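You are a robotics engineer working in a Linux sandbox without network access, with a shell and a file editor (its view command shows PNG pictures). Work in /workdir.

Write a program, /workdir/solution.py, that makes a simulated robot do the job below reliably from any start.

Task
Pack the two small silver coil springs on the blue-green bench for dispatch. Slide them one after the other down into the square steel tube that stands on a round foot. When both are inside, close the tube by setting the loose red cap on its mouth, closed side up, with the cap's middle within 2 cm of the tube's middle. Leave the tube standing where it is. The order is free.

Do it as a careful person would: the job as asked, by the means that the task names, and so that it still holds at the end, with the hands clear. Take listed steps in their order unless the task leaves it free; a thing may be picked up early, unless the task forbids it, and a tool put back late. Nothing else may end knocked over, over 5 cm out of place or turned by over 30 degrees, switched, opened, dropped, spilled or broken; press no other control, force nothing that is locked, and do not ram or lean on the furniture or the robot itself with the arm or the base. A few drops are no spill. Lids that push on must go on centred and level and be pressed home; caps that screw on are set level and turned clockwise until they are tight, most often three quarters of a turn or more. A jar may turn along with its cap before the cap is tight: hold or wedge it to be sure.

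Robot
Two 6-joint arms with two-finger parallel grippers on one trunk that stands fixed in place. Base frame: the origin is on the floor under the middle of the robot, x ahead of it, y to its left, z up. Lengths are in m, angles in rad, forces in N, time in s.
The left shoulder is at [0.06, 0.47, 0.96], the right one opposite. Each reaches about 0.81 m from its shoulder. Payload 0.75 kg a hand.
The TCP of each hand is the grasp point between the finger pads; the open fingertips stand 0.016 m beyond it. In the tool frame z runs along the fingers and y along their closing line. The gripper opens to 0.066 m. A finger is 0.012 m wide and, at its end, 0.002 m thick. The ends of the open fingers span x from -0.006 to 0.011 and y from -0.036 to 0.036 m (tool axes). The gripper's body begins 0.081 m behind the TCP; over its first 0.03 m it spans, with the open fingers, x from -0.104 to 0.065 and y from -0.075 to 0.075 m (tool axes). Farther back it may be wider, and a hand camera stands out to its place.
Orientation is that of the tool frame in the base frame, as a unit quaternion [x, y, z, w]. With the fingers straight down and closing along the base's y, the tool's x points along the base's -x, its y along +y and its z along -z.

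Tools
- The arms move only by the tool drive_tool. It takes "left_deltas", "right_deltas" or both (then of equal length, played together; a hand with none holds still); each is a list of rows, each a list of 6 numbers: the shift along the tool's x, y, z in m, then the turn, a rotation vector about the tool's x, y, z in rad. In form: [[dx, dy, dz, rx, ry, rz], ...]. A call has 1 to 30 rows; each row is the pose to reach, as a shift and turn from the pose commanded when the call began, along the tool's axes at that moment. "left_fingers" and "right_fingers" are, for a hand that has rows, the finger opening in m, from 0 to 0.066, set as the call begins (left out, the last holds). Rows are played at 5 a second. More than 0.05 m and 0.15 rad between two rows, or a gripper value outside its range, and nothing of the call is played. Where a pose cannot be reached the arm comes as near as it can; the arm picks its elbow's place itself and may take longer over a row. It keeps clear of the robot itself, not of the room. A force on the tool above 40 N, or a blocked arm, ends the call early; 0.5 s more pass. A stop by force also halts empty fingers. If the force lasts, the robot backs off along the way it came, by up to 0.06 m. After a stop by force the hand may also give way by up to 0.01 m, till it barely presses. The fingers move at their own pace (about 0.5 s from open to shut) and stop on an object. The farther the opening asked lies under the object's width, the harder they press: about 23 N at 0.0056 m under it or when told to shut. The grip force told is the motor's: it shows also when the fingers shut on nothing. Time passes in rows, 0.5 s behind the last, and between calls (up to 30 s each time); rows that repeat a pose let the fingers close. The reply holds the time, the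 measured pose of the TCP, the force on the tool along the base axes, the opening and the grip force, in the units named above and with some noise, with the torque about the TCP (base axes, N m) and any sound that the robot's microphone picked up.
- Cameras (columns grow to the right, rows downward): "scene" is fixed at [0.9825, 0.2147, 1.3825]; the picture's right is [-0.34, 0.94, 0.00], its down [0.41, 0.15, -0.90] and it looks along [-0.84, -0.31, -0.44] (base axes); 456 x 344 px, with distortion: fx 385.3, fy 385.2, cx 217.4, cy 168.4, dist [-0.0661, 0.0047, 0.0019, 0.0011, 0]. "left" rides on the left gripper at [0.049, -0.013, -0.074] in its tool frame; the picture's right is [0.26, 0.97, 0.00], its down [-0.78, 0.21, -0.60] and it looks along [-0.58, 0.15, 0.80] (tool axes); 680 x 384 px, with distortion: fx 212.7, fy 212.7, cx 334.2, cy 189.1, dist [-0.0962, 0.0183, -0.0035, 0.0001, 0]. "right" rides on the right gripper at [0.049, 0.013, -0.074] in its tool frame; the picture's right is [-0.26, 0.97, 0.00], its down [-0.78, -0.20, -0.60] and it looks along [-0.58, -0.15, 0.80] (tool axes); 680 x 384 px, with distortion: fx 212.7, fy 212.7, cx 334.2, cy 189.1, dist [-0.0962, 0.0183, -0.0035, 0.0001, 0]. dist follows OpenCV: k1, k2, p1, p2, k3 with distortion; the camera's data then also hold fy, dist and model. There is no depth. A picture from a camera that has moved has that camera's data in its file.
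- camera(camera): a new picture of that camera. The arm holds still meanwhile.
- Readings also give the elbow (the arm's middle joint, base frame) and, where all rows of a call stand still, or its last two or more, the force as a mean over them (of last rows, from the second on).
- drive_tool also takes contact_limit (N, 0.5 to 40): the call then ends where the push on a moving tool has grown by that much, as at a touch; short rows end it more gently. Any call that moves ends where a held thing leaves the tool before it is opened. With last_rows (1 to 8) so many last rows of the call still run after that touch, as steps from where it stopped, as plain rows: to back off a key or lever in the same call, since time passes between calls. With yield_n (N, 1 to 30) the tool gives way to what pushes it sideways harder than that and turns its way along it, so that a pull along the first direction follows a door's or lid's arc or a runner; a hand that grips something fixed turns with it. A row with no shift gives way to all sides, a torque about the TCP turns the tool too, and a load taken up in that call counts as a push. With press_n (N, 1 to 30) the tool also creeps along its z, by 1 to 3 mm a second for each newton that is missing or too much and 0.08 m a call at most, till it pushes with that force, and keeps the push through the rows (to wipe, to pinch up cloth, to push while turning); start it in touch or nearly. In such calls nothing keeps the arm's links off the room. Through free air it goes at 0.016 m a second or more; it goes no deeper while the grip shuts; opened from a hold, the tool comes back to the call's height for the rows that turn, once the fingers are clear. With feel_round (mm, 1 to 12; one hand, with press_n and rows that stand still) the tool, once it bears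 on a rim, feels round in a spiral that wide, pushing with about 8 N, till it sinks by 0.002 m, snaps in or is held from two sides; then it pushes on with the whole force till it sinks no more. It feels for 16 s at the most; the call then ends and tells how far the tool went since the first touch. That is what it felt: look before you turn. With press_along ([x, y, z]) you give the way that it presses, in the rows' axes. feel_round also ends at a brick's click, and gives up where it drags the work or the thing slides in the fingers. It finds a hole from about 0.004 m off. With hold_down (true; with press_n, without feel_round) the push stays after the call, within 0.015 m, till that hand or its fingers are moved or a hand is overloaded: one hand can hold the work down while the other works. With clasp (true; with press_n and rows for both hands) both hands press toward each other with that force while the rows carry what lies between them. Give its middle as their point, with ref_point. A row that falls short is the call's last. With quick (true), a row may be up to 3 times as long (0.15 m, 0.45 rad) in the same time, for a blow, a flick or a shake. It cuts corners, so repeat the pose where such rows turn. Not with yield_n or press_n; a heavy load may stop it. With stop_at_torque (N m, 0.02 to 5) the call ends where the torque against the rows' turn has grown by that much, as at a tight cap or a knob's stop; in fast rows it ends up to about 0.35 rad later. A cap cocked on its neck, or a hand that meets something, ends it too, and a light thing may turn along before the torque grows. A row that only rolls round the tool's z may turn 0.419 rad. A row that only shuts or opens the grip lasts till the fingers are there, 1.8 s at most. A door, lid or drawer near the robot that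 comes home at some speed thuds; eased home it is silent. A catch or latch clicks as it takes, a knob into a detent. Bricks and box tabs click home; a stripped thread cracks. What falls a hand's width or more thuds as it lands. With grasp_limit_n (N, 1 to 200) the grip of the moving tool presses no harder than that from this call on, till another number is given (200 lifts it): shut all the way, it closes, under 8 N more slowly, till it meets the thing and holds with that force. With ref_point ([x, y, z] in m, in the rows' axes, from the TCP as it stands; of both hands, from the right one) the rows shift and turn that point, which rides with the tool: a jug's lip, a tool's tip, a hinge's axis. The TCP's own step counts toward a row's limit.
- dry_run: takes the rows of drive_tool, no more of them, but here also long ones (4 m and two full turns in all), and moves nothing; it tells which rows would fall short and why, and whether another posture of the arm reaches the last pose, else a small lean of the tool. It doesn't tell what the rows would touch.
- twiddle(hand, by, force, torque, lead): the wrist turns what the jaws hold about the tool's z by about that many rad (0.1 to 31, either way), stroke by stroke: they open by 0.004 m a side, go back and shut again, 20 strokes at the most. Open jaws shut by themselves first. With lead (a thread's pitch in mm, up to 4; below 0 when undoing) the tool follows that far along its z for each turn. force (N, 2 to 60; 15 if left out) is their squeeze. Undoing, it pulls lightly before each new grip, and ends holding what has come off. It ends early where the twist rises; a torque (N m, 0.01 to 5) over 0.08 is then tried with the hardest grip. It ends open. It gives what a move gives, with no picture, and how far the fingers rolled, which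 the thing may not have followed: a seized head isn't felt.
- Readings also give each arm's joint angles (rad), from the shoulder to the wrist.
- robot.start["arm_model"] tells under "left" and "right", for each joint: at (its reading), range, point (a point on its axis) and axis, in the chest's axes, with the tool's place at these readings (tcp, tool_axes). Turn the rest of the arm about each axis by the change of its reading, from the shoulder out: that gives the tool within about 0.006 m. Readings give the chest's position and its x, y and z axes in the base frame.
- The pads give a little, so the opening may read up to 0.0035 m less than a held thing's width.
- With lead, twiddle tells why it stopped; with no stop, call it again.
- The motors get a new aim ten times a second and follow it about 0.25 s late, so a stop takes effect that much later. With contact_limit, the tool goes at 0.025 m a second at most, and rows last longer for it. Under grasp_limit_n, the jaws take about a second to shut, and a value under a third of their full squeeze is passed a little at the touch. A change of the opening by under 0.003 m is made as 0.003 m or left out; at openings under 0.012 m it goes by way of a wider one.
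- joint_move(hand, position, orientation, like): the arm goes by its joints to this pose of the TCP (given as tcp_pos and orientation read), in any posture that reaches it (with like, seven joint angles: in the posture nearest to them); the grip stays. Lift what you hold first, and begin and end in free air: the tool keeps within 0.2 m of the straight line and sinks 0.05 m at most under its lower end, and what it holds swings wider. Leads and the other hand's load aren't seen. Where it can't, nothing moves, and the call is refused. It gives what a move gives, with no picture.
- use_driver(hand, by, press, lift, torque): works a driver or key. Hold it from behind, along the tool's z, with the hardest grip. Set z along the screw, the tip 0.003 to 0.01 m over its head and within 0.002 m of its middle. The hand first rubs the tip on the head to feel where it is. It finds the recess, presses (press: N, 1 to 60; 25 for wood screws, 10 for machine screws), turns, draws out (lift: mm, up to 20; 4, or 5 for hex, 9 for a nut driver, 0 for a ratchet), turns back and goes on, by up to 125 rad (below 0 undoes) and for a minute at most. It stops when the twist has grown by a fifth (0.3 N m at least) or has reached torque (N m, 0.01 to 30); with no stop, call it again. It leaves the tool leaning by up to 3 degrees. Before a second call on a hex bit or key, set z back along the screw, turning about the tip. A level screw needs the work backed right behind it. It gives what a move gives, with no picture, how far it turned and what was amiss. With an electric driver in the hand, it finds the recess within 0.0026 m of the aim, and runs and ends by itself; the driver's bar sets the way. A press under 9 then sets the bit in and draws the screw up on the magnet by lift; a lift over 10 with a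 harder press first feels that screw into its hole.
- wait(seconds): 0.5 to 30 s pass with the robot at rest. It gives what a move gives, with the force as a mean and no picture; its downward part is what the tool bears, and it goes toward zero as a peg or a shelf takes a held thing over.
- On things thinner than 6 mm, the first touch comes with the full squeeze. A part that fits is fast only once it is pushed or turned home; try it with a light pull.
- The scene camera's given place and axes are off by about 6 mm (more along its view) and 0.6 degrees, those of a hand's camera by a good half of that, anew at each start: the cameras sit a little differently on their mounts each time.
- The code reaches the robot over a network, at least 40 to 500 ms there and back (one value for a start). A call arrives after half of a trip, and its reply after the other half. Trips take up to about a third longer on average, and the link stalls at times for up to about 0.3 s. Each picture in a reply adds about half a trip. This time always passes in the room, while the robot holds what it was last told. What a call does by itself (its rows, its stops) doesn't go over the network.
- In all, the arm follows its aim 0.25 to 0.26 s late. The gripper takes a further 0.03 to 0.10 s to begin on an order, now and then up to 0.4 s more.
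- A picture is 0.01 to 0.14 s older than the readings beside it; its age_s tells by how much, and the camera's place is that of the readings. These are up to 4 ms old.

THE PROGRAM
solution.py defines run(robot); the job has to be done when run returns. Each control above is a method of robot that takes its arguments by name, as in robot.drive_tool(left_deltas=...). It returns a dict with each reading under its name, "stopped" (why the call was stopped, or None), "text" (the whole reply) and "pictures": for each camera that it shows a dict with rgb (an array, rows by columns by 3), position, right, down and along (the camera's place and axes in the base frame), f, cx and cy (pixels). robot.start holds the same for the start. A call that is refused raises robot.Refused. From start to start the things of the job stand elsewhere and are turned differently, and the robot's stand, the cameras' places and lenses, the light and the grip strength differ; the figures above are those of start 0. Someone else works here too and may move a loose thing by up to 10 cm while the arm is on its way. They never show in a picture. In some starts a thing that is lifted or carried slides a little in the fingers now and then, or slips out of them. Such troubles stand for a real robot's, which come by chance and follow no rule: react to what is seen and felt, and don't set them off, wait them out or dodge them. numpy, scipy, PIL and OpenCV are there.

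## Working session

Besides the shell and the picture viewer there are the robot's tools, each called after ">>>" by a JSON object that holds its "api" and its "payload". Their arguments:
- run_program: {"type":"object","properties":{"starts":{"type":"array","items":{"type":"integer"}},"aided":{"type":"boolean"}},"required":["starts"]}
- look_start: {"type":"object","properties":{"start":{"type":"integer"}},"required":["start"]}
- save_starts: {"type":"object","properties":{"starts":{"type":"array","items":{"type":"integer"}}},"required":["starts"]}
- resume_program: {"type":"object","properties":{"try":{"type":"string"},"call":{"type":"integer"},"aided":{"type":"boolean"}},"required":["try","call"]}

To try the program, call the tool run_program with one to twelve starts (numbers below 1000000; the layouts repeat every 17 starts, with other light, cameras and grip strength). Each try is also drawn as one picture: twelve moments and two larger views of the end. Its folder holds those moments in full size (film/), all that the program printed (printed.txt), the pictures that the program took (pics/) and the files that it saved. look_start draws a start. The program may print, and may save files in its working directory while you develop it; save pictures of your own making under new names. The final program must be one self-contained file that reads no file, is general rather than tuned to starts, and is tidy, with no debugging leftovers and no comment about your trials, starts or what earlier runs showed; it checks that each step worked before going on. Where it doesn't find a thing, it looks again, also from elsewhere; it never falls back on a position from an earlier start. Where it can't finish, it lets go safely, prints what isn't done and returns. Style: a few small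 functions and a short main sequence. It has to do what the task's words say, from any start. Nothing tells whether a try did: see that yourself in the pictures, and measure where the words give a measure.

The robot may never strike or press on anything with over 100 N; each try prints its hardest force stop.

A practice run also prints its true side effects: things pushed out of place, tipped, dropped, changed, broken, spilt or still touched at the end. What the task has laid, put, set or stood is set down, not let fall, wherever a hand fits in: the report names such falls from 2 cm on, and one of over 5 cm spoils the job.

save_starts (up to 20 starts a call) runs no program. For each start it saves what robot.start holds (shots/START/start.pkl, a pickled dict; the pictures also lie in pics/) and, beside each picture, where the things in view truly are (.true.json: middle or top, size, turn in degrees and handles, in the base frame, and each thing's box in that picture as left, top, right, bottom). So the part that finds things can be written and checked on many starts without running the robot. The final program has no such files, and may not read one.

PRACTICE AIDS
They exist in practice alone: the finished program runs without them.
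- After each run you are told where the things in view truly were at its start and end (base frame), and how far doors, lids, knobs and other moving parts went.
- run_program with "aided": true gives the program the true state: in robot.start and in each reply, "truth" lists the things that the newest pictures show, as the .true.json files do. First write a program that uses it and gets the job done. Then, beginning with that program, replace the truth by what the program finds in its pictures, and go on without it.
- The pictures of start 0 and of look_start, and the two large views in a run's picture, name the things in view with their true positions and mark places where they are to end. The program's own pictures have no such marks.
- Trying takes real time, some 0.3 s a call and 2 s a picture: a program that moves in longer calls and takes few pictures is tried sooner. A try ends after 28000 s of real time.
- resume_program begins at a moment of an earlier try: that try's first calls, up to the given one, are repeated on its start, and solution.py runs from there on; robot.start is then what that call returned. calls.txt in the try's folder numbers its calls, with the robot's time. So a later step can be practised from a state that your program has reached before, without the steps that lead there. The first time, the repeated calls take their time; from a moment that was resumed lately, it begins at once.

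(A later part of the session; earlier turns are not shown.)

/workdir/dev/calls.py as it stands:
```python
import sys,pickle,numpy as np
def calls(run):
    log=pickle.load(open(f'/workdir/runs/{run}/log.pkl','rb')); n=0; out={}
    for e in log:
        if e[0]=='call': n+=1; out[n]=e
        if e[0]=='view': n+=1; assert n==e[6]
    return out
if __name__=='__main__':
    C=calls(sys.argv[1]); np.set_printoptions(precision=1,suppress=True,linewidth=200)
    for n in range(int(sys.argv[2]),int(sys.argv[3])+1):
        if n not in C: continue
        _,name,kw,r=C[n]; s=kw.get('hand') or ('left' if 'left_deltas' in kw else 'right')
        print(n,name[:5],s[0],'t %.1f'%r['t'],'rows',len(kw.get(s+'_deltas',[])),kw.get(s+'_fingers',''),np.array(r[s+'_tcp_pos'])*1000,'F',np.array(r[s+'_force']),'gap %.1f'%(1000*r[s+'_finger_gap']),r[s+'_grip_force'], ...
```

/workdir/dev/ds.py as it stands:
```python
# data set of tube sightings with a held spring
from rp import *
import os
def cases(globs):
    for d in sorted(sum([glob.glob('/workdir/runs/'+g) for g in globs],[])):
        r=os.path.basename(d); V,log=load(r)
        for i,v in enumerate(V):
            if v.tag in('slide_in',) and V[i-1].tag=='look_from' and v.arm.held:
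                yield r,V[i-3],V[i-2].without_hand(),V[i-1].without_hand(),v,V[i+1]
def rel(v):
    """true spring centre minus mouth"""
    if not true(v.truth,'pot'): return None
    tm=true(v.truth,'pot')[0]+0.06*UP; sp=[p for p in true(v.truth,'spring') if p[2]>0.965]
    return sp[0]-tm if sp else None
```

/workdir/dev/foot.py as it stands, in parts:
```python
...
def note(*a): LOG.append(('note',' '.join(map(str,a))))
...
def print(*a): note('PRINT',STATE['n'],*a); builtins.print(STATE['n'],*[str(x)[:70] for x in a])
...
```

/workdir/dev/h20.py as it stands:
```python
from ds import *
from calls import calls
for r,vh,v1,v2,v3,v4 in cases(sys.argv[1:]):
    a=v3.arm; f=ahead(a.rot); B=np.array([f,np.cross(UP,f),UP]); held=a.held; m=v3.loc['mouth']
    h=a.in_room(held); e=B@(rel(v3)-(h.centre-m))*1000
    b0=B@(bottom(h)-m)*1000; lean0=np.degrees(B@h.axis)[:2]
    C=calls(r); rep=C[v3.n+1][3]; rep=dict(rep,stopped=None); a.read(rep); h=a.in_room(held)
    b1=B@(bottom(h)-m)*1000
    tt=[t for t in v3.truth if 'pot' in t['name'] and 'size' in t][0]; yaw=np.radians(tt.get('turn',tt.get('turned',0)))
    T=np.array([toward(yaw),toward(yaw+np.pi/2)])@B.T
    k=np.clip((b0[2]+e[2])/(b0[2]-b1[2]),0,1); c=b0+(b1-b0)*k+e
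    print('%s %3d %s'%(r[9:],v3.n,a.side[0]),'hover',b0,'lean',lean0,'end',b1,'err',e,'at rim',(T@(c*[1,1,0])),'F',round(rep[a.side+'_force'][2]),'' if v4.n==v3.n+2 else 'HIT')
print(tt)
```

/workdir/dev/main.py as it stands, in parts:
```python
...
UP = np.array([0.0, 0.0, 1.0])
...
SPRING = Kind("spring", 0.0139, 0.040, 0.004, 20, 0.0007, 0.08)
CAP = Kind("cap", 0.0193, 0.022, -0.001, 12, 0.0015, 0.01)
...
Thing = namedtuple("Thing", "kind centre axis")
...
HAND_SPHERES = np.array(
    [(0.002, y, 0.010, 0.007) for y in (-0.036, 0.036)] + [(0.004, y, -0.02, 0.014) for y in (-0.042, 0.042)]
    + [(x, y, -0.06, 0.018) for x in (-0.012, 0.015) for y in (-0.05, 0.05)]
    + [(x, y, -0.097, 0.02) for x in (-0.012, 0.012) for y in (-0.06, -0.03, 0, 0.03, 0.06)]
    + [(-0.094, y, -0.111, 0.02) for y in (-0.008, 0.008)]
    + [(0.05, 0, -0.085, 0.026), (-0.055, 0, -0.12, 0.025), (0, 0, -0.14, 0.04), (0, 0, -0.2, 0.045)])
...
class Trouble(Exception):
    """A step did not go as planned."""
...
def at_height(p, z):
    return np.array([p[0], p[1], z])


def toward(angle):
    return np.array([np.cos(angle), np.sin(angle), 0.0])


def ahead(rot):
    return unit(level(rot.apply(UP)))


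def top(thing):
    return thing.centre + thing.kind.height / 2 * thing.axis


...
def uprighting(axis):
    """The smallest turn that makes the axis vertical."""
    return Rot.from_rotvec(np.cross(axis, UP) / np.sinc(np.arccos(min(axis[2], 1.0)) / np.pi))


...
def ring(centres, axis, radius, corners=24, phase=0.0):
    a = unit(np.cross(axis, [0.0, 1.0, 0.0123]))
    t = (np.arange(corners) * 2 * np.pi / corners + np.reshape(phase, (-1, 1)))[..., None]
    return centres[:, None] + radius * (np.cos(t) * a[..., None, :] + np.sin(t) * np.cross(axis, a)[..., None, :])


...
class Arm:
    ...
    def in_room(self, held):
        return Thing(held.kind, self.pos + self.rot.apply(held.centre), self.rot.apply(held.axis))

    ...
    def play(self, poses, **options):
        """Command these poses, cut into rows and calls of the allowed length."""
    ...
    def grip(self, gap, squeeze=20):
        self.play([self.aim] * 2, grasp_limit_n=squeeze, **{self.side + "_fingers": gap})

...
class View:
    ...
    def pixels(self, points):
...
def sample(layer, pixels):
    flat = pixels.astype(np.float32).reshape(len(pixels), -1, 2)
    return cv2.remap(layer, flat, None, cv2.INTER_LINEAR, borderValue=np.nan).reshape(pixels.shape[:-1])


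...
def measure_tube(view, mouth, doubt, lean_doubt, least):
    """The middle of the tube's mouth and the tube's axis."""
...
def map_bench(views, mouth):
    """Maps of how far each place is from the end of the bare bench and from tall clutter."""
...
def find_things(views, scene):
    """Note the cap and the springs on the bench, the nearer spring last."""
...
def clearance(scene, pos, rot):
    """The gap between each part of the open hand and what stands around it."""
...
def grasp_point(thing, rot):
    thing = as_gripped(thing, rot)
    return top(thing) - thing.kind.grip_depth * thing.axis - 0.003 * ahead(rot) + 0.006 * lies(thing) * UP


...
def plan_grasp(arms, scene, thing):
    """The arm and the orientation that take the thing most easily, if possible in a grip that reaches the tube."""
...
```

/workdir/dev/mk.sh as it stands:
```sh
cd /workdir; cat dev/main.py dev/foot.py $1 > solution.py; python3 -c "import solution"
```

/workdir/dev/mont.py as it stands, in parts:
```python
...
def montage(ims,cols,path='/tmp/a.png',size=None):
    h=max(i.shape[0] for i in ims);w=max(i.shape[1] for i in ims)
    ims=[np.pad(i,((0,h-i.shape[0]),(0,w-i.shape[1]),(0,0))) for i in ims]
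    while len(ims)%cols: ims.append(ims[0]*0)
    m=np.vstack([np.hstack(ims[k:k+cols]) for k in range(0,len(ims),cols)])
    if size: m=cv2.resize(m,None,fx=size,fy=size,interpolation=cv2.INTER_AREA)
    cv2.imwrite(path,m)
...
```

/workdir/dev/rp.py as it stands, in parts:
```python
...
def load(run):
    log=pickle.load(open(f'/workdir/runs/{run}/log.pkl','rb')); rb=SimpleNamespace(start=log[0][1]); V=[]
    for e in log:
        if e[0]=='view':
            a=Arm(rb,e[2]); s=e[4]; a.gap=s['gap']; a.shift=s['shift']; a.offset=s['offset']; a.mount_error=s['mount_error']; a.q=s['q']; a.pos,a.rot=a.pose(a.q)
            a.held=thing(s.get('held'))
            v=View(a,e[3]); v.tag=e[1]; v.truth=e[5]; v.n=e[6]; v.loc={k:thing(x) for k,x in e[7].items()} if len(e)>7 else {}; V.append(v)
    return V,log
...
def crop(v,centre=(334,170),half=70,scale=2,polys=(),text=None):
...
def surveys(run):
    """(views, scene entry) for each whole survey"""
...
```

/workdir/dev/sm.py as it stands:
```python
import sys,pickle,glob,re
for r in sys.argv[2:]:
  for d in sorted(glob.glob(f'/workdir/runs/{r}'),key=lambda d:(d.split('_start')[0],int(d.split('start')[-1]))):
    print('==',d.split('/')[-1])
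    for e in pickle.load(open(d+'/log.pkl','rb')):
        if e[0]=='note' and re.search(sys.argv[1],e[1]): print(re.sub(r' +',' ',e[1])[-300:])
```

```bash
cd /workdir/dev && python3 sm.py 'plan|scene|STOP|SOUND|PRINT|Trace|HOOK' '013_*' | sed 's/array//g; s/ full False//' | uniq -f2 | cut -c1-130; cat > h27.py <<'E'
from rp import *
import os
for d in sorted(glob.glob('/workdir/runs/'+sys.argv[1])):
    r=os.path.basename(d); V,log=load(r); last=None; print(r)
    for v in V:
        if v.tag in('survey','inspect'):
            s=[(t['centre'],t['tilt']) for t in v.truth if sys.argv[2] in t['name'] and 'size' in t and t['tilt']>10]
            if s and s!=last: print('  ',v.n,v.tag,s); last=s
E
python3 h27.py '013*' spring
```

```text
== 013_start201
scene 28 [320.5 -10.2 970. ] [([602., -62.]), ([352., 166.]), ([436., 38.])] packed 0
plan spring left pitch 35 q5 2.17 stretch 0.318 gap 32
HOOK drop 42
PRINT 51 Looking again: the spring has slid in the fingers
scene 82 [320.5 -9.7 970. ] [([592., -60.]), ([432., 40.])] packed 0
plan spring right pitch 38 q5 2.66 stretch 0.562 gap 40
PRINT 109 Looking again: a spring was not found
scene 138 [321. -13.8 970. ] [([434., 34.])] packed 1
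PRINT 138 Looking again: a spring was not found
scene 164 [321.1 -13.9 970. ] [([436., 34.])] packed 1
PRINT 164 Looking again: a spring was not found
scene 190 [320.9 -14.1 970. ] [([434., 34.])] packed 1
PRINT 190 Looking again: a spring was not found
scene 216 [320.7 -13.7 970. ] [([432., 34.])] packed 1
PRINT 216 Looking again: a spring was not found
scene 242 [320.5 -13.8 970. ] [([434., 34.])] packed 1
PRINT 242 Looking again: a spring was not found
scene 268 [320.5 -13.6 970. ] [([432., 36.])] packed 1
PRINT 268 Looking again: a spring was not found
PRINT 268 Not done: the cap is not on the tube, and 1 of 2 springs were seen to go in.
== 013_start203
scene 28 [ 349. -117. 970.] [([ 558., -102.]), ([340., 136.]), ([434., -10.])] packed 0
plan spring right pitch 38 q5 -2.64 stretch 0.553 gap 40
HOOK drop 43
PRINT 52 Looking again: the spring has slid in the fingers
scene 83 [ 348.4 -118.5 970. ] [([ 554., -104.]), ([ 424., -132.]), ([434., -12.])] packed 0
plan spring right pitch 35 q5 1.16 stretch 0.515 gap 16
plan spring right pitch 35 q5 2.60 stretch 0.506 gap 41
plan cap left pitch 41 q5 2.39 stretch 0.476 gap 25 full True
== 013_start204
scene 28 [360.6 -9.4 970. ] [([544., -76.]), ([458., 124.]), ([472., 44.])] packed 0
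plan spring left pitch 35 q5 1.57 stretch 0.495 gap 22
HOOK drop 42
PRINT 51 Looking again: the spring has slid in the fingers
scene 82 [357.5 -9.7 970. ] [([540., -78.]), ([434., -18.]), ([472., 44.])] packed 0
plan spring right pitch 35 q5 1.54 stretch 0.556 gap 12
plan spring right pitch 35 q5 -2.60 stretch 0.509 gap 41
plan cap left pitch 35 q5 -2.55 stretch 0.500 gap 27 full True
== 013_start206
scene 28 [395.1 -23.2 970. ] [([612., 14.]), ([332., 166.]), ([432., 88.])] packed 0
plan spring left pitch 35 q5 -2.07 stretch 0.317 gap 30
HOOK drop 42
PRINT 53 Looking again: the spring has slid in the fingers
scene 84 [395. -23.3 970. ] [([612., 12.]), ([366., 96.]), ([430., 86.])] packed 0
plan spring left pitch 35 q5 2.12 stretch 0.390 gap 33
plan spring left pitch 44 q5 -2.65 stretch 0.590 gap 31
plan cap left pitch 35 q5 -2.38 stretch 0.428 gap 28 full True
== 013_start210
scene 28 [418.3 -66.5 970. ] [([552., 14.]), ([382., 204.]), ([480., 34.])] packed 0
plan spring left pitch 41 q5 -1.48 stretch 0.300 gap 30
HOOK drop 43
PRINT 52 Looking again: the spring has slid in the fingers
scene 83 [420.3 -66.8 970. ] [([558., 14.]), ([482., 34.])] packed 0
plan spring left pitch 41 q5 2.53 stretch 0.544 gap 28
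PRINT 111 Looking again: a spring was not found
scene 140 [420.3 -66.8 970. ] [([518., 20.]), ([482., 34.])] packed 1
plan spring left pitch 41 q5 2.44 stretch 0.514 gap 17
PRINT 162 Trying again: the spring has met the rim
plan cap left pitch 38 q5 -2.50 stretch 0.481 gap 24 full True
== 013_start211
scene 28 [431.4 -18.5 970. ] [([608., 20.]), ([498., 152.]), ([524., 98.])] packed 0
plan spring left pitch 35 q5 2.47 stretch 0.447 gap 14
HOOK drop 42
PRINT 52 Looking again: the spring has slid in the fingers
scene 83 [431.4 -18. 970. ] [([606., 18.]), ([432., 120.]), ([524., 96.])] packed 0
plan spring left pitch 35 q5 -2.43 stretch 0.414 gap 41
plan spring left pitch 44 q5 2.45 stretch 0.588 gap 31
plan cap left pitch 35 q5 2.53 stretch 0.492 gap 28 full True
013_start201
   58 survey [([0.488, 0.338, 0.864], 90)]
013_start203
013_start204
013_start206
013_start210
013_start211
```

```bash
cd /workdir/dev && cat > h28.py <<'E'
import pickle,glob,os,numpy as np
n=0
for d in sorted(glob.glob('/workdir/runs/0*')):
    if not os.path.exists(d+'/log.pkl') or '013_' in d: continue
    try: log=pickle.load(open(d+'/log.pkl','rb'))
    except Exception as e: continue
    if not isinstance(log,list) or log[0][0]!='start' or 'truth' not in log[0][1]: continue
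    n+=1; t0=[t for t in log[0][1]['truth'] if 'size' in t]; seen=set()
    for e in log:
        if e[0]=='view' and e[5]:
            for t in e[5]:
                if 'size' not in t or not any(k in t['name'] for k in('spring','lid','pot','empty')): continue
                same=[u for u in t0 if u['name']==t['name']]
                if not same: continue
                dd=min(np.linalg.norm(np.subtract(u['centre'],t['centre'])) for u in same)
                if dd>0.012 and abs(t['centre'][2]-same[0]['centre'][2])<0.007 and t['name'] not in seen and ('empty' not in t['name'] or len(same)==2):
                    seen.add(t['name']); print(os.path.basename(d),e[6],e[1],t['name'],t['centre'],'%.0f'%(dd*1000))
print(n)
E
python3 h28.py; python3 calls.py 013_start201 39 45
```

```text
009_start1 107 survey medium coil spring [0.551, -0.015, 0.87] 24
010_start113 80 lower rod pot [0.316, -0.011, 0.91] 14
010_start113 103 survey medium coil spring [0.485, 0.005, 0.864] 19
010_start8 107 survey medium coil spring [0.647, -0.018, 0.87] 26
011_start113 101 survey medium coil spring [0.319, 0.131, 0.87] 53
44
39 drive l t 61.9 rows 7  [345.4 162.4 914.3] F [ 0.4  1.1 -2.3] gap 26.7 19.2  []
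40 drive l t 64.2 rows 8  [ 342.4  160.9 1042.8] F [-2.7  1.5 -4.8] gap 26.7 18.8  []
41 drive l t 65.7 rows 4  [ 323.4  124.8 1043. ] F [-3.8  5.5 -5.3] gap 26.7 18.6  []
43 drive l t 67.8 rows 2 0.045 [ 323.7  124.9 1043.7] F [-2.1  3.6 -3.6] gap 44.7 0.1  []
44 drive l t 70.4 rows 2 0.0 [ 323.9  124.8 1044. ] F [ 0.8 -1.4  1.9] gap 0.0 6.9  []
45 drive l t 72.9 rows 9  [ 248.1   60.9 1031.3] F [-0.5  3.6 -2. ] gap 0.0 6.7  []
```

```bash
cd /workdir/dev && cat > hook2.py <<'E'


# ---- provoked troubles (dev only): lay the first spring down, drop the cap
_mh=measure_held
def measure_held(arm,scene):
    v=_mh(arm,scene); k=arm.held.kind.name; STATE[k]=STATE.get(k,0)+1
    if k=='cap' and STATE[k]==1:
        note('HOOK drop',STATE['n']); arm.play([arm.aim]*2,**{arm.side+'_fingers':0.055}); arm.grip(0.0)
        raise Trouble('dropped')
    if k=='spring' and STATE[k]==1:
        t=Rot.from_rotvec([0,0.9,0]); arm.held=Thing(SPRING,t.apply(arm.held.centre),t.apply(arm.held.axis)); note('HOOK lay',STATE['n'])
        raise Trouble('lay')
    return v
E
sh mk.sh dev/hook2.py
```

```text
(no output)
```

>>> {"api": "run_program", "payload": {"starts": [200,202,205,207,209], "aided": true}}

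```text
start 200: the program ran to its end; ended at 642 s after 362 calls; force stops 0; side effects: none; picture: runs/014_start200/film.png
truly, at the start (base frame, m): medium coil spring middle [0.294, 0.061, 0.87], turned 131.0 degrees; rod pot middle [0.358, -0.119, 0.91], turned -104.0 degrees; medium coil spring middle [0.504, -0.006, 0.87], turned 114.0 degrees; lid middle [0.43, -0.01, 0.861], turned 0.0 degrees; empty small spool middle [0.455, 0.18, 0.9], turned -134.0 degrees; empty small spool middle [0.57, 0.18, 0.9], turned -167.0 degrees; small wire spool middle [0.42, 0.455, 1.027], turned 102.0 degrees; hand winder supply pin middle [0.42, 0.455, 0.963], turned to 0.0 degrees (shut 0.0, open 360.0); hand winder reset button middle [0.55, 0.355, 0.91], slid to -0.0 (shut 0.0, open 0.004)
truly, at the end (base frame, m): medium coil spring middle [0.342, 0.01, 0.864], turned -103.0 degrees; rod pot middle [0.358, -0.119, 0.91], turned -104.0 degrees; medium coil spring middle [0.504, -0.006, 0.87], turned 114.0 degrees; lid middle [0.43, -0.01, 0.861], turned 0.0 degrees; small wire spool middle [0.42, 0.455, 1.027], turned 102.0 degrees; hand winder supply pin middle [0.42, 0.455, 0.963], turned to 0.0 degrees (shut 0.0, open 360.0); empty small spool middle [0.455, 0.18, 0.9], turned -134.0 degrees; hand winder reset button middle [0.55, 0.355, 0.91], slid to -0.0 (shut 0.0, open 0.004); hand winder take-up pin middle [0.62, 0.455, 0.964], turned to 0.0 degrees (shut 0.0, open 360.0); empty small spool middle [0.57, 0.18, 0.9], turned -167.0 degrees
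truly, parts that move: hand winder supply pin turns from 0 (shut) to 360 (open) degrees: 0 at the start, 0 to 0 on the way, 0 at the end; hand winder reset button slides from 0 (shut) to 4 (open) mm: -0 at the start, -0 to -0 on the way, -0 at the end; hand winder take-up pin turns from 0 (shut) to 360 (open) degrees: 0 at the start, 0 to 0 on the way, 0 at the end; hand winder crank handle turns from 0 (shut) to 360 (open) degrees: 0 at the start, 0 to 0 on the way, 0 at the end
42 Trying again: lay
42 Looking again: there is no room to reach the tube in this grip
95 Looking again: the spring is not where it was expected
138 Looking again: the spring is not where it was expected
182 Looking again: the spring is not where it was expected
226 Looking again: the spring is not where it was expected
270 Looking again: the spring is not where it was expected
314 Looking again: the spring is not where it was expected
358 Looking again: the spring is not where it was expected
361 Not done: the cap is not on the tube, and 0 of 2 springs were seen to go in.

start 202: the program ran to its end; ended at 613 s after 344 calls; force stops 0; side effects: none; picture: runs/014_start202/film.png
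truly, at the start (base frame, m): medium coil spring middle [0.435, 0.126, 0.87], turned 54.0 degrees; rod pot middle [0.371, -0.066, 0.91], turned -122.0 degrees; medium coil spring middle [0.572, -0.072, 0.87], turned -28.0 degrees; lid middle [0.48, 0.04, 0.861], turned 0.0 degrees; empty small spool middle [0.505, 0.23, 0.9], turned -134.0 degrees
truly, at the end (base frame, m): medium coil spring middle [0.391, 0.073, 0.864], turned 107.0 degrees; rod pot middle [0.371, -0.066, 0.91], turned -122.0 degrees; medium coil spring middle [0.572, -0.072, 0.87], turned -28.0 degrees; lid middle [0.48, 0.04, 0.861], turned 0.0 degrees; small wire spool middle [0.47, 0.505, 1.027], turned 102.0 degrees; hand winder supply pin middle [0.47, 0.505, 0.963], turned to 0.0 degrees (shut 0.0, open 360.0); empty small spool middle [0.505, 0.23, 0.9], turned -134.0 degrees; hand winder reset button middle [0.6, 0.405, 0.91], slid to -0.0 (shut 0.0, open 0.004)
truly, parts that move: hand winder supply pin turns from 0 (shut) to 360 (open) degrees: 0 at the start, 0 to 0 on the way, 0 at the end; hand winder reset button slides from 0 (shut) to 4 (open) mm: -0 at the start, -0 to -0 on the way, -0 at the end; hand winder crank handle turns from 0 (shut) to 360 (open) degrees: 0 at the start, 0 to 0 on the way, 0 at the end; hand winder take-up pin turns from 0 (shut) to 360 (open) degrees: 0 at the start, 0 to 0 on the way, 0 at the end; setter bench shims drawer slides from 0 (shut) to 392 (open) mm: 0 at the start, 0 to 0 on the way, 0 at the end
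42 Trying again: lay
42 Looking again: there is no room to reach the tube in this grip
91 Looking again: the spring is not where it was expected
132 Looking again: the spring is not where it was expected
173 Looking again: the spring is not where it was expected
214 Looking again: the spring is not where it was expected
257 Looking again: the spring is not where it was expected
298 Looking again: the spring is not where it was expected
341 Looking again: the spring is not where it was expected
344 Not done: the cap is not on the tube, and 0 of 2 springs were seen to go in.

start 205: the program ran to its end; ended at 703 s after 394 calls; force stops 0; side effects: none; picture: runs/014_start205/film.png
truly, at the start (base frame, m): medium coil spring middle [0.502, 0.092, 0.87], turned -168.0 degrees; rod pot middle [0.429, 0.0, 0.91], turned 79.0 degrees; medium coil spring middle [0.543, -0.038, 0.87], turned -153.0 degrees; lid middle [0.53, 0.04, 0.861], turned 0.0 degrees; empty small spool middle [0.555, 0.23, 0.9], turned -134.0 degrees
truly, at the end (base frame, m): rod pot middle [0.43, 0.001, 0.91], turned 78.0 degrees; lid middle [0.428, 0.001, 0.981], turned -20.0 degrees; small wire spool middle [0.52, 0.505, 1.027], turned 102.0 degrees; hand winder supply pin middle [0.52, 0.505, 0.963], turned to 0.0 degrees (shut 0.0, open 360.0); empty small spool middle [0.555, 0.23, 0.9], turned -134.0 degrees
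truly, parts that move: hand winder supply pin turns from 0 (shut) to 360 (open) degrees: 0 at the start, 0 to 0 on the way, 0 at the end; hand winder reset button slides from 0 (shut) to 4 (open) mm: -0 at the start, -0 to -0 on the way, -0 at the end; hand winder crank handle turns from 0 (shut) to 360 (open) degrees: 0 at the start, 0 to 0 on the way, 0 at the end; hand winder take-up pin turns from 0 (shut) to 360 (open) degrees: 0 at the start, 0 to 0 on the way, 0 at the end; setter bench shims drawer slides from 0 (shut) to 392 (open) mm: 0 at the start, 0 to 0 on the way, 0 at the end
42 Trying again: lay
42 Looking again: there is no room to reach the tube in this grip
95 Looking again: there is no room to reach the tube in this grip
184 Trying again: the spring has met the rim
188 Trying again: there is no room to reach the tube in this grip
188 Looking again: there is no room to reach the tube in this grip
239 Trying again: the spring is not where it was expected
241 Trying again: the spring is not where it was expected
243 Trying again: the spring is not where it was expected
245 Trying again: the spring is not where it was expected
247 Trying again: the spring is not where it was expected
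249 Looking again: the spring is not where it was expected
337 Looking again: dropped

start 207: the program ran to its end; ended at 564 s after 344 calls; force stops 0; side effects: motor oil/cap on the floor; motor oil/cap was dropped, not set down; picture: runs/014_start207/film.png
truly, at the start (base frame, m): medium coil spring middle [0.332, 0.101, 0.87], turned 29.0 degrees; rod pot middle [0.364, -0.104, 0.91], turned 158.0 degrees; medium coil spring middle [0.587, -0.037, 0.87], turned 121.0 degrees; lid middle [0.43, -0.01, 0.861], turned 0.0 degrees; empty small spool middle [0.455, 0.18, 0.9], turned -134.0 degrees; empty small spool middle [0.57, 0.18, 0.9], turned -167.0 degrees; small wire spool middle [0.42, 0.455, 1.027], turned 102.0 degrees; hand winder supply pin middle [0.42, 0.455, 0.963], turned to 0.0 degrees (shut 0.0, open 360.0)
truly, at the end (base frame, m): medium coil spring middle [0.362, -0.106, 0.884], turned -56.0 degrees; rod pot middle [0.364, -0.105, 0.91], turned 158.0 degrees; medium coil spring middle [0.364, -0.103, 0.924], turned 126.0 degrees; lid middle [0.645, -0.747, 0.011], turned -13.0 degrees; small wire spool middle [0.42, 0.455, 1.027], turned 102.0 degrees; hand winder supply pin middle [0.42, 0.455, 0.963], turned to 0.0 degrees (shut 0.0, open 360.0); empty small spool middle [0.455, 0.18, 0.9], turned -134.0 degrees; hand winder reset button middle [0.55, 0.355, 0.91], slid to -0.0 (shut 0.0, open 0.004); hand winder take-up pin middle [0.62, 0.455, 0.964], turned to 0.0 degrees (shut 0.0, open 360.0); empty small spool middle [0.57, 0.18, 0.9], turned -167.0 degrees
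truly, parts that move: hand winder supply pin turns from 0 (shut) to 360 (open) degrees: 0 at the start, 0 to 0 on the way, 0 at the end; hand winder reset button slides from 0 (shut) to 4 (open) mm: -0 at the start, -0 to -0 on the way, -0 at the end; hand winder take-up pin turns from 0 (shut) to 360 (open) degrees: 0 at the start, 0 to 0 on the way, 0 at the end; hand winder crank handle turns from 0 (shut) to 360 (open) degrees: 0 at the start, 0 to 0 on the way, 0 at the end
43 Trying again: lay
43 Looking again: there is no room to reach the tube in this grip
97 Looking again: there is no room to reach the tube in this grip
208 Looking again: dropped
238 Looking again: the cap was not found
264 Looking again: the cap was not found
290 Looking again: the cap was not found
316 Looking again: the cap was not found
342 Looking again: the cap was not found
342 Not done: the cap is not on the tube, and 2 of 2 springs were seen to go in.

start 209: the program ran to its end; ended at 663 s after 360 calls; force stops 0; side effects: motor oil/cap was dropped, not set down; picture: runs/014_start209/film.png
truly, at the start (base frame, m): medium coil spring middle [0.435, 0.048, 0.87], turned -178.0 degrees; rod pot middle [0.438, -0.057, 0.91], turned -111.0 degrees; medium coil spring middle [0.665, -0.108, 0.87], turned -35.0 degrees; lid middle [0.53, -0.01, 0.861], turned 0.0 degrees; empty small spool middle [0.555, 0.18, 0.9], turned -134.0 degrees
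truly, at the end (base frame, m): medium coil spring middle [0.438, -0.055, 0.884], turned 69.0 degrees; rod pot middle [0.438, -0.057, 0.91], turned -111.0 degrees; medium coil spring middle [0.437, -0.057, 0.924], turned -47.0 degrees; lid middle [0.491, -0.014, 0.861], turned 1.0 degrees; small wire spool middle [0.52, 0.455, 1.027], turned 102.0 degrees; hand winder supply pin middle [0.52, 0.455, 0.963], turned to 0.0 degrees (shut 0.0, open 360.0); empty small spool middle [0.555, 0.18, 0.9], turned -134.0 degrees
truly, parts that move: hand winder supply pin turns from 0 (shut) to 360 (open) degrees: 0 at the start, 0 to 0 on the way, 0 at the end; hand winder reset button slides from 0 (shut) to 4 (open) mm: -0 at the start, -0 to -0 on the way, -0 at the end; hand winder crank handle turns from 0 (shut) to 360 (open) degrees: 0 at the start, 0 to 0 on the way, 0 at the end; setter bench shims drawer slides from 0 (shut) to 392 (open) mm: 0 at the start, 0 to 0 on the way, 0 at the end; hand winder take-up pin turns from 0 (shut) to 360 (open) degrees: 0 at the start, 0 to 0 on the way, 0 at the end
43 Trying again: lay
43 Looking again: there is no room to reach the tube in this grip
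96 Looking again: there is no room to reach the tube in this grip
157 Trying again: the spring has slid in the fingers
225 Looking again: dropped
255 Looking again: there is no room to take the cap
281 Looking again: there is no room to take the cap
307 Looking again: there is no room to take the cap
333 Looking again: there is no room to take the cap
359 Looking again: there is no room to take the cap
359 Not done: the cap is not on the tube, and 2 of 2 springs were seen to go in.
```

```bash
cd /workdir/dev && python3 sm.py '.' '014_start200' | awk '/^plan|^scene/ || ($2>=80 && $2<=96)' | head -24 | cut -c1-120;  python3 sm.py '.' '014_start202' | awk '($2>=80 && $2<=92)' | cut -c1-120| tail -8; python3 sm.py '.' '014_start205' | awk '/^plan / || ($2>=176 && $2<=241)' | grep -v sight_tube | cut -c1-120; cat > h29.py <<'E'
from rp import *
ims=[]
for r,a,b in eval(sys.argv[1]):
    V,log=load(r); ims+=[crop(v,(334,180),75,2,text='%s %d %s'%(r[9:],v.n,v.tag)) for v in V if a<=v.n<=b and v.tag not in('survey',)]
montage(ims,4)
E
python3 h29.py "[('014_start200',84,95),('014_start202',82,91),('014_start205',225,239)]"
```

```text
scene 28 [ 357.4 -117.4 970. ] [array([500., -2.]), array([292., 60.]), array([428., -8.])] full False packed 0
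plan spring right pitch 35 q5 -2.54 stretch 0.477 gap 41 full False
plan down [345.8 10.1 888.1] pitch 17 q5 1.43 stretch 0.558 gap 38
scene 80 [ 357.2 -118.5 970. ] [array([502., -2.]), array([338., 10.]), array([428., -10.])] full False packed 0
plan spring right pitch 35 q5 -1.73 stretch 0.498 gap 36 full False
 fit 83 inspect measure_fingertips 1.12 [ 0.3 0.1 -4.7] []
 fit 83 inspect fit_outline 0.11 [ 8.4 -5. -1.3] [ 0.1 -1.1]
 fit 83 inspect fit_outline 0.43 [ 2.7 -2. 4.9] [-8.6 5.7]
 fit 83 inspect fit_outline 0.34 [ 5. 0.1 -1.4] [ 6. -2.5]
 fit 83 inspect fit_outline 0.29 [ 6.8 -8.2 2.4] [ 1.1 -8.6]
 fit 83 inspect fit_outline 0.30 [10.3 -7.7 -3.6] [ 3. -1.7]
 fit 83 inspect fit_outline 0.32 [ 2.8 -0.8 6. ] [-4.7 5. ]
 fit 83 inspect fit_outline 0.39 [ 3.9 -1.7 1.2] [8.7 5.5]
plan spring left pitch 41 q5 1.51 stretch 0.451 gap 27 full False
 fit 89 inspect measure_fingertips 1.07 [-2.3 4.1 5.6] []
 fit 89 inspect fit_outline 0.49 [-8.2 -0.5 0.2] [-0.3 0.7]
 fit 89 inspect fit_outline 0.45 [-6.4 0.6 4.3] [7.7 1.2]
 fit 89 inspect fit_outline 0.34 [-5.8 2.2 -1.3] [4.1 1.6]
 fit 89 inspect fit_outline 0.25 [-17.2 -2.8 -0.2] [-1.3 -5.4]
 fit 89 inspect fit_outline 0.33 [-12.5 -4.2 5.5] [2.7 1.2]
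 fit 89 inspect fit_outline 0.31 [-3.3 3.5 -1.6] [1.7 2.5]
 fit 89 inspect fit_outline 0.42 [-7.6 2.7 0.8] [-8.1 8.3]
 fit 91 pick fit_outline 0.42 [ 1.3 1.5 -2.8] [-0.3 0.1]
 fit 93 pick fit_outline 0.39 [ 0.4 -0.5 -1. ] [-0.9 0.6]
 fit 87 inspect fit_outline 0.43 [ 2.6 -3.3 0.6] [-7.5 6.3]
 fit 87 inspect fit_outline 0.31 [ 1.4 -1.7 6.1] [-1.2 -0.4]
 fit 87 inspect fit_outline 0.26 [ -5.5 -12.1 -1.4] [-0.2 1.5]
 fit 87 inspect fit_outline 0.30 [11.1 -6.4 5.5] [ 0.6 -4.4]
 fit 87 inspect fit_outline 0.31 [3. 0.6 4.3] [-2.6 2.8]
 fit 89 pick fit_outline 0.40 [ 0.9 -0.6 -3.2] [-0.6 -0.5]
 fit 91 pick fit_outline 0.36 [0.5 0.1 0.2] [-0.1 -0.8]
PRINT 91 Looking again: the spring is not where it was expected
plan spring left pitch 38 q5 2.52 stretch 0.469 gap 10 full False
plan down [411.2 129. 887.1] pitch 13 q5 2.00 stretch 0.516 gap 32
plan spring left pitch 35 q5 -2.30 stretch 0.393 gap 41 full False
plan spring left pitch 41 q5 1.20 stretch 0.460 gap 18 full False
plan down [479.3 130.7 892.6] pitch 47 q5 -1.53 stretch 0.421 gap 30
plan spring left pitch 38 q5 2.18 stretch 0.438 gap 30 full False
plan spring right pitch 38 q5 2.22 stretch 0.555 gap 33 full False
 fit 177 measure_held fit_outline 0.70 [-1.3 -0.1 1. ] [-1.1 0.3]
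 TRUE 183 slide_in spring [ 0. 2. 28.] tilt 2 tube [429. 0.]
PRINT 184 Trying again: the spring has met the rim
 fit 188 measure_held fit_outline 0.20 [-1.1 5.2 -4.5] [-4.4 1.6]
 fit 188 measure_held fit_outline 0.22 [6.2 3.2 0.7] [ 0.6 -0.1]
 fit 188 measure_held fit_outline 0.25 [ 0.3 2.7 -3.6] [-1. -5.2]
 fit 188 measure_held fit_outline 0.70 [-0.5 -1.3 -3.3] [1.2 3.5]
 fit 188 measure_held fit_outline 0.60 [-1.4 -4.9 -6.8] [ -5.1 -15.3]
 fit 188 measure_held fit_outline 0.15 [-1.8 -3.2 -0.1] [-3.3 -0.7]
PRINT 188 Trying again: there is no room to reach the tube in this grip
PRINT 188 Looking again: there is no room to reach the tube in this grip
plan down [510.6 -86. 890. ] pitch 14 q5 2.43 stretch 0.562 gap 33
 fit 205 find_tube measure_tube 1.59 [424.3 -1.9 965.4] [32.9 0.7 0. ]
scene 225 [431.2 0.4 970. ] [array([514., -80.]), array([530., 38.])] full False packed 1
plan spring right pitch 35 q5 2.55 stretch 0.494 gap 32 full False
 fit 228 inspect measure_fingertips 0.98 [-2.7 1.8 -2. ] []
 fit 228 inspect fit_outline 0.76 [-1.7 0.1 -3.7] [-0.6 0.5]
 fit 230 pick fit_outline 0.79 [-0. 0.7 -0.4] [-0.2 -0.4]
 fit 232 pick fit_outline 0.78 [-0.3 1. 0.3] [-0.3 0.4]
 fit 234 pick fit_outline 0.77 [0.1 0.3 1.2] [0.3 0. ]
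 fit 239 measure_held fit_outline 0.22 [ 0.2 -0. -3. ] [-0. 0.5]
 fit 239 measure_held fit_outline 0.32 [0.6 3.7 2.8] [0.7 1. ]
 fit 239 measure_held fit_outline 0.25 [-0.7 -2.2 7.8] [-3.1 -9.9]
 fit 239 measure_held fit_outline 0.19 [-6.6 -3.2 2.6] [14.6 -5.2]
 fit 239 measure_held fit_outline 0.29 [ -5.8 -13.3 -1.6] [ 3.6 -0.8]
 fit 239 measure_held fit_outline 0.14 [-2. -3.3 1.1] [-0.4 -1.2]
PRINT 239 Trying again: the spring is not where it was expected
 fit 241 measure_held fit_outline 0.21 [ 0.2 -0.3 -3.2] [-0.4 0.6]
 fit 241 measure_held fit_outline 0.31 [0.4 2.9 4.8] [0.2 0.8]
 fit 241 measure_held fit_outline 0.24 [ 0.2 -0.1 0. ] [ 0.2 -6.8]
 fit 241 measure_held fit_outline 0.20 [-6.7 -3.5 3.2] [14.4 -5.4]
 fit 241 measure_held fit_outline 0.28 [ -6.2 -14. 1.2] [ 3.4 -1. ]
 fit 241 measure_held fit_outline 0.13 [-1.9 -3.4 0.1] [-0.6 -3. ]
PRINT 241 Trying again: the spring is not where it was expected
plan down [581.6 -65.7 889.2] pitch 35 q5 2.62 stretch 0.560 gap 44
plan spring right pitch 38 q5 -2.66 stretch 0.553 gap 30 full False
plan cap left pitch 38 q5 -2.33 stretch 0.532 gap 14 full True
plan cap left pitch 35 q5 2.25 stretch 0.437 gap 28 full True
```

View /tmp/a.png

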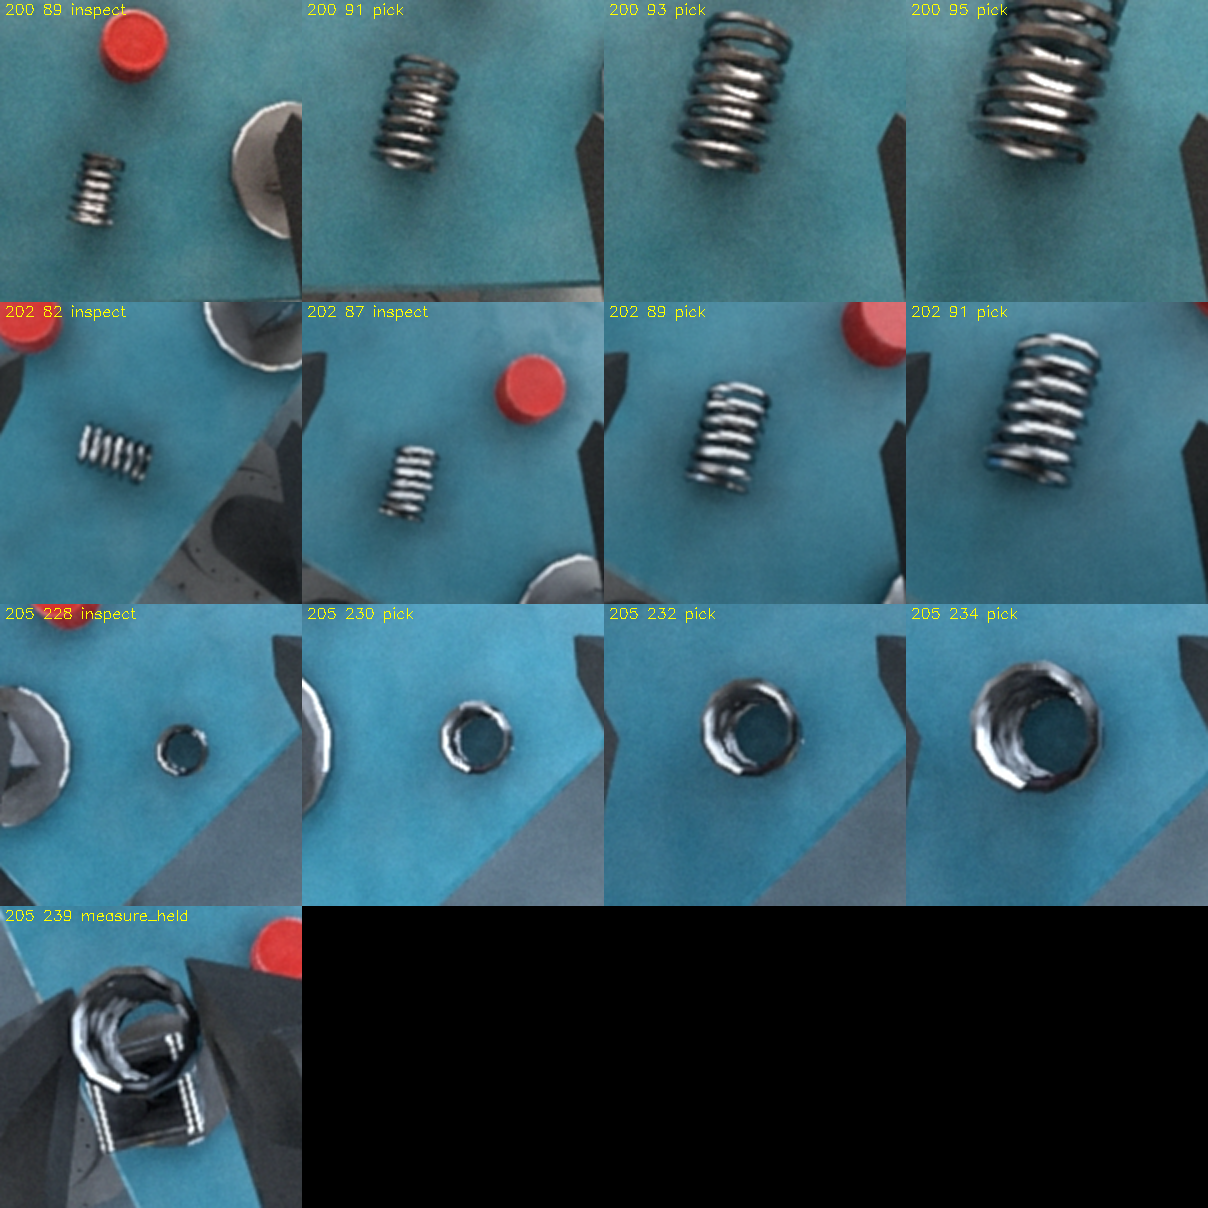

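```bash
cd /workdir/dev && cat > t7.py <<'E'
from rp import *
H0=HAND_SPHERES.copy(); print(np.c_[np.arange(len(H0)),H0*1000][:10])
for r in ('011_start4','012_start209'):
    S,e=next(surveys(r)); sc=SimpleNamespace(mouth=e[2],packed=0); sc.bare,sc.clutter=map_bench(S,sc.mouth); find_things(S,sc); arms=[S[0].arm,S[-1].arm]
    cap=sc.caps[0]; sc.springs=[]; sc.caps=[]
    for narrow in (0,0.008):
        H=H0.copy(); H[:8,1]-=np.sign(H[:8,1])*narrow; main.HAND_SPHERES=H
        a,rot=plan_grasp(arms,sc,cap); c=clearance(sc,grasp_point(cap,rot),rot); print(r,narrow,a.side,'min sphere',c.argmin(),'%.0f'%(1000*c.min()))
        for d in (0.068,0.08,0.095):
            s='  d %.0f:'%(d*1000)
            for t in range(0,360,30):
                th=Thing(CAP,at_height(sc.mouth+d*toward(np.radians(t)),0.861),UP)
                try: a,rot=plan_grasp(arms,sc,th); c=clearance(sc,grasp_point(th,rot),rot); s+=' %s%2.0f(%2d)'%(a.side[0],1000*c.min(),c.argmin())
                except Trouble: s+=' -------'
            print(s,flush=True)
E
python3 t7.py
```

```text
[[  0.   2. -36.  10.   7.]
 [  1.   2.  36.  10.   7.]
 [  2.   4. -42. -20.  14.]
 [  3.   4.  42. -20.  14.]
 [  4. -12. -50. -60.  18.]
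 [  5. -12.  50. -60.  18.]
 [  6.  15. -50. -60.  18.]
 [  7.  15.  50. -60.  18.]
 [  8. -12. -60. -97.  20.]
 [  9. -12. -30. -97.  20.]]
011_start4 0 right min sphere 7 3
  d 68: ------- ------- ------- l 2(18) r 5( 1) r21( 0) r20( 0) r21( 0) r21( 1) r19( 0) r19( 0) r 2( 0)
  d 80: ------- ------- l 2(18) l21( 1) r 8( 1) r28( 2) r27( 1) r28( 2) r28( 2) r28( 2) r28( 2) r 5( 0)
  d 95: r 4( 6) l 2(18) l 2(18) r 8( 1) r21( 1) r28( 2) r28( 2) r28( 2) r28( 2) r28( 2) r28( 2) r18( 0)
011_start4 0.008 right min sphere 7 8
  d 68: ------- ------- ------- l 2(18) r 5( 1) r18( 0) r17( 0) r17( 0) r18( 1) r16( 0) r16( 0) r 3( 0)
  d 80: r 2( 0) l 2(18) l 2(18) r 2( 1) r11( 1) r28( 2) r28( 2) r28( 2) r28( 2) r27( 0) r27( 1) r 8( 0)
  d 95: r12( 6) l 2(18) l16( 7) r15( 7) r24( 1) r28( 2) r28( 2) r28( 2) r28( 2) r28( 2) r28( 2) r22( 0)
012_start209 0 left min sphere 1 10
  d 68: ------- ------- l 4( 1) l21( 0) l16( 0) l20( 1) r20( 1) r20( 0) r21( 1) r20( 1) r21( 1) r 5( 0)
  d 80: ------- ------- l 7( 1) l25(18) l25(18) r28( 2) r28( 2) r28( 2) r28( 2) r28( 2) r28( 2) r 8( 0)
  d 95: r 9( 0) l 9( 1) l 9( 1) l25(18) l25(18) r28( 2) r28( 2) r28( 2) r28( 2) r28( 2) r28( 2) r16( 0)
012_start209 0.008 left min sphere 1 17
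  d 68: ------- ------- l 4( 1) l17( 0) l14( 0) l17( 1) r17( 1) r17( 0) r18( 1) r17( 1) r18( 1) r 2( 0)
  d 80: r 2( 0) l 3( 1) l 9( 1) l24( 1) l24( 0) r26( 1) r27( 1) r28( 2) r28( 2) r28( 2) r28( 2) r10( 0)
  d 95: r16( 0) l16( 1) l16( 1) l25(18) l25(18) r28( 2) r28( 2) r28( 2) r28( 2) r28( 2) r28( 2) r20( 0)
```

```bash
cd /workdir/dev && sed -i "s/tt.get('turn',tt.get('turned',0))/tt['yaw']/; /^print(tt)/d" h20.py && sed -i "s/v.tag in('slide_in',) and V\[i-1\].tag=='look_from' and v.arm.held/v.tag in('slide_in',) and V[i-1].tag=='look_from' and v.arm.held and v.arm.gap>0.02/" ds.py && python3 h20.py '013*' '014*' | sed 's/  */ /g'
```

```text
201 103 r hover [ 0.4 -0.3 9.7] lean [-1.1 0.7] end [ 1.5 -0.9 -10.3] err [-0.1 0. -1.7] at rim [0.9 0.4] F -1 
203 103 r hover [0.3 0.1 8.9] lean [-0.4 0.5] end [ 0.3 0.2 -12.7] err [-1.1 -0.6 1.1] at rim [0.8 0.5] F -4 
203 134 r hover [ 0. -0.5 9.6] lean [-0.9 0.6] end [ 0.6 -0.3 -11.7] err [-0.7 -0. 0.4] at rim [0.4 0.4] F -3 
204 106 r hover [ 0.5 -0.2 9.3] lean [-1.2 1. ] end [ -0. -0.4 -14. ] err [-0.1 -0.2 1.7] at rim [-0.5 0.1] F -3 
204 138 r hover [0.1 0. 9.2] lean [-0.7 -0.9] end [ 0.3 -0.2 -13.9] err [-0.4 -0.5 0.8] at rim [-0. 0.6] F -1 
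206 107 l hover [-0.2 0.5 11.3] lean [-1. 0.7] end [ 0.3 -1.3 -15.3] err [ 0.9 0.6 -0.3] at rim [0.8 0.5] F -6 
206 136 l hover [ 0.3 0.3 11.6] lean [-1.7 -1. ] end [ 0.4 0.5 -14.1] err [ 0.1 -0.9 -0.6] at rim [ 0. -0.7] F -6 
210 105 l hover [-0.5 0.3 12.2] lean [-1.5 1.2] end [ -0.1 0. -11.6] err [ 0.4 0.1 -1.2] at rim [ 0.3 -0. ] F 2 
210 161 l hover [ 0.5 -0.2 10.1] lean [-1.1 -0.2] end [1.7 0. 0.9] err [ 0.7 0.9 -1.1] at rim [ 1.3 -2.1] F 1 HIT
210 171 l hover [-1.2 -0.5 8.5] lean [-0.9 0.5] end [ -1.2 -0. -15.3] err [ 0.1 0.4 -0.5] at rim [-0.2 1.1] F -7 
211 113 l hover [ 0.2 -0.4 10.9] lean [-0.9 -0.2] end [ 1.1 -0.3 -12.4] err [0.1 0.5 3.1] at rim [ 0.6 -0.6] F -2 
211 145 l hover [ 0.3 -0.3 10.2] lean [-1.5 0.4] end [ 0.5 0.2 -10.8] err [-0.3 1. -0.2] at rim [0.4 0.9] F -1 
205 154 l hover [-0. 0.4 9.6] lean [-1.1 0.6] end [ 0.6 -0.1 -12.4] err [-0.9 -0.3 -0.5] at rim [0.2 0.7] F -1 
205 183 r hover [ 0.4 0.1 11.1] lean [-0.9 0.6] end [ 1.1 -1.9 -3.5] err [ 1.9 0.3 -3. ] at rim [ 2.6 -1. ] F 3 HIT
205 311 r hover [ 0.1 0.7 11.8] lean [-1.5 -0.8] end [ 0.8 1. -8.3] err [-1.3 0.7 -0.8] at rim [0.6 1.6] F -3 
207 155 r hover [-0.5 0.4 8.3] lean [-0.6 -0.2] end [ 0.4 0.5 -12.2] err [ 0.7 -0.3 0.7] at rim [-0.3 -0.5] F -2 
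207 183 r hover [-0.3 0.4 8.7] lean [-0.3 -0.6] end [ 0.6 0.4 -11.3] err [-0.4 0.3 -3.7] at rim [ 0.9 -0. ] F -2 
209 157 l hover [ 0.6 0.4 10.8] lean [-1.4 0.5] end [ 0.6 0.2 32.1] err [ 2.1 -0.1 -7.8] at rim [0.5 2.6] F -8 HIT
209 166 l hover [-1.5 -0.3 11.2] lean [-0.9 0.4] end [ -1.7 -1.3 -12.8] err [ 1. -0.3 -2.2] at rim [ 0.9 -0.8] F -4 
209 200 r hover [-0.3 -0.1 10.7] lean [-1.4 -0.5] end [ -0.8 0.1 -12.7] err [ 0.3 -0.6 -4.6] at rim [0.5 0.4] F -3 
```

```bash
cd /workdir/dev && cat > h30.py <<'E'
from ds import *
ims=[]
for r,vh,v1,v2,v3,v4 in cases(['013*','014*']):
    a=v3.arm; f=ahead(a.rot); B=np.array([f,np.cross(UP,f),UP]); held=a.held
    spring=a.in_room(held); coil=ring((top(spring)-0.003*spring.axis)[None],spring.axis,np.arange(10,14)[:,None,None]/1000,72)
    ncc=np.corrcoef([sample(v.light,v3.pixels(coil)).ravel() for v in (vh,v3)])[0,1]
    m1,ax=measure_tube(v1,v1.loc['mouth'],0.01,0.03,0); U=uprighting(ax)
    e1=-B@(U.apply(v1.arm.in_room(held).centre-m1)-rel(v1))*1000
    m2=measure_tube(v2,v2.loc['mouth'],0.003,0.005,0)[0]
    e2=-B@(v2.arm.in_room(held).centre-m2-rel(v2))*1000
    e3=-B@(a.in_room(held).centre-v3.loc['mouth']-rel(v3))*1000
    dh=(a.rot.apply(held.centre-vh.arm.held.centre)@B.T)*1000
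    print('%s %3d ncc %.2f'%(r[9:],v3.n,ncc),'v1',e1,'v2',e2,'joint',e3,'held change',dh)
    if (r[9:],v3.n) in (('205',183),('209',157),('209',200)): ims+=[crop(v,(334,150),75,2) for v in (vh,v1,v2,v3)]
montage(ims,4)
E
python3 h30.py | sed 's/  */ /g'
```

```text
201 103 ncc 0.87 v1 [-1.4 0.5 0.4] v2 [-1. -0.1 1.7] joint [-0.1 0. -1.7] held change [0.1 1.5 1.7]
203 103 ncc 0.88 v1 [-0.9 -1.6 1.2] v2 [-0. -1. 0.5] joint [-1.1 -0.6 1.1] held change [0.6 0.3 0.4]
203 134 ncc 0.89 v1 [-1. -0.9 1.3] v2 [-0.9 -0.4 0.8] joint [-0.7 -0. 0.4] held change [-0.5 -0.4 0.7]
204 106 ncc 0.92 v1 [-1.7 -0.8 2.2] v2 [-0.7 0.1 2. ] joint [-0.1 -0.2 1.7] held change [-0. -0.3 1.3]
204 138 ncc 0.90 v1 [-0.8 -0.9 1.9] v2 [-1.1 -0.7 2.5] joint [-0.4 -0.5 0.8] held change [-1. 0.8 -0.3]
206 107 ncc 0.88 v1 [ 0.6 -0. 1.5] v2 [ 2.1 0.1 -1.3] joint [ 0.9 0.6 -0.3] held change [0.5 0.5 0.7]
206 136 ncc 0.79 v1 [-1.1 -0.7 1. ] v2 [-0.5 -0.7 -0.1] joint [ 0.1 -0.9 -0.6] held change [-0.2 -0.6 0.8]
210 105 ncc 0.83 v1 [-0.3 -1.1 -1.8] v2 [-0.5 -0.9 -1.1] joint [ 0.4 0.1 -1.2] held change [-0.8 0.6 0.1]
210 161 ncc 0.73 v1 [ 0.9 -2.3 -1.7] v2 [-0.5 -0.6 -0.2] joint [ 0.7 0.9 -1.1] held change [-0.4 -0.3 0.6]
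210 171 ncc 0.73 v1 [ 0.8 -1.2 -2. ] v2 [ 0.3 -0.6 0.1] joint [ 0.1 0.4 -0.5] held change [ 0.6 -0. 0. ]
211 113 ncc 0.87 v1 [-0.4 -0.4 2.7] v2 [-0.1 0.5 3.1] joint [0.1 0.5 3.1] held change [-0.9 -0.6 -0.4]
211 145 ncc 0.88 v1 [ 0. 1.6 -0.4] v2 [ 0.2 1.2 -0.1] joint [-0.3 1. -0.2] held change [ 0.1 0.3 -0.5]
205 154 ncc 0.94 v1 [-1. 2.7 0.2] v2 [-0.8 1.4 0.4] joint [-0.9 -0.3 -0.5] held change [ 0.3 -0.4 -0.2]
205 183 ncc 0.90 v1 [ 0. -2.3 -1.8] v2 [ 1.8 -0.9 -1.9] joint [ 1.9 0.3 -3. ] held change [-0.5 1.3 0.9]
205 311 ncc 0.88 v1 [-0.8 -2.1 -1.8] v2 [-1.1 0.3 -0.4] joint [-1.3 0.7 -0.8] held change [-0.9 -0.8 -0.8]
207 155 ncc 0.95 v1 [0.5 1.7 0.9] v2 [0.2 0.8 1.7] joint [ 0.7 -0.3 0.7] held change [-0.5 1.7 0.5]
207 183 ncc 0.73 v1 [-0.1 2.2 -4.4] v2 [-0.4 0.8 -1.9] joint [-0.4 0.3 -3.7] held change [-0.7 1. 1.8]
209 157 ncc 0.31 v1 [-0.2 1. -4.7] v2 [ 1.5 0.4 -4.5] joint [ 2.1 -0.1 -7.8] held change [-0.8 -1.5 -1.2]
209 166 ncc 0.93 v1 [ 1.3 0.4 -2.1] v2 [ 1.2 -0. -2. ] joint [ 1. -0.3 -2.2] held change [ 0.2 -0.1 -5.9]
209 200 ncc 0.56 v1 [ 0.4 0.1 -3.3] v2 [ 0.5 -0.1 -2.2] joint [ 0.3 -0.6 -4.6] held change [ 0.2 2.4 -1.8]
```

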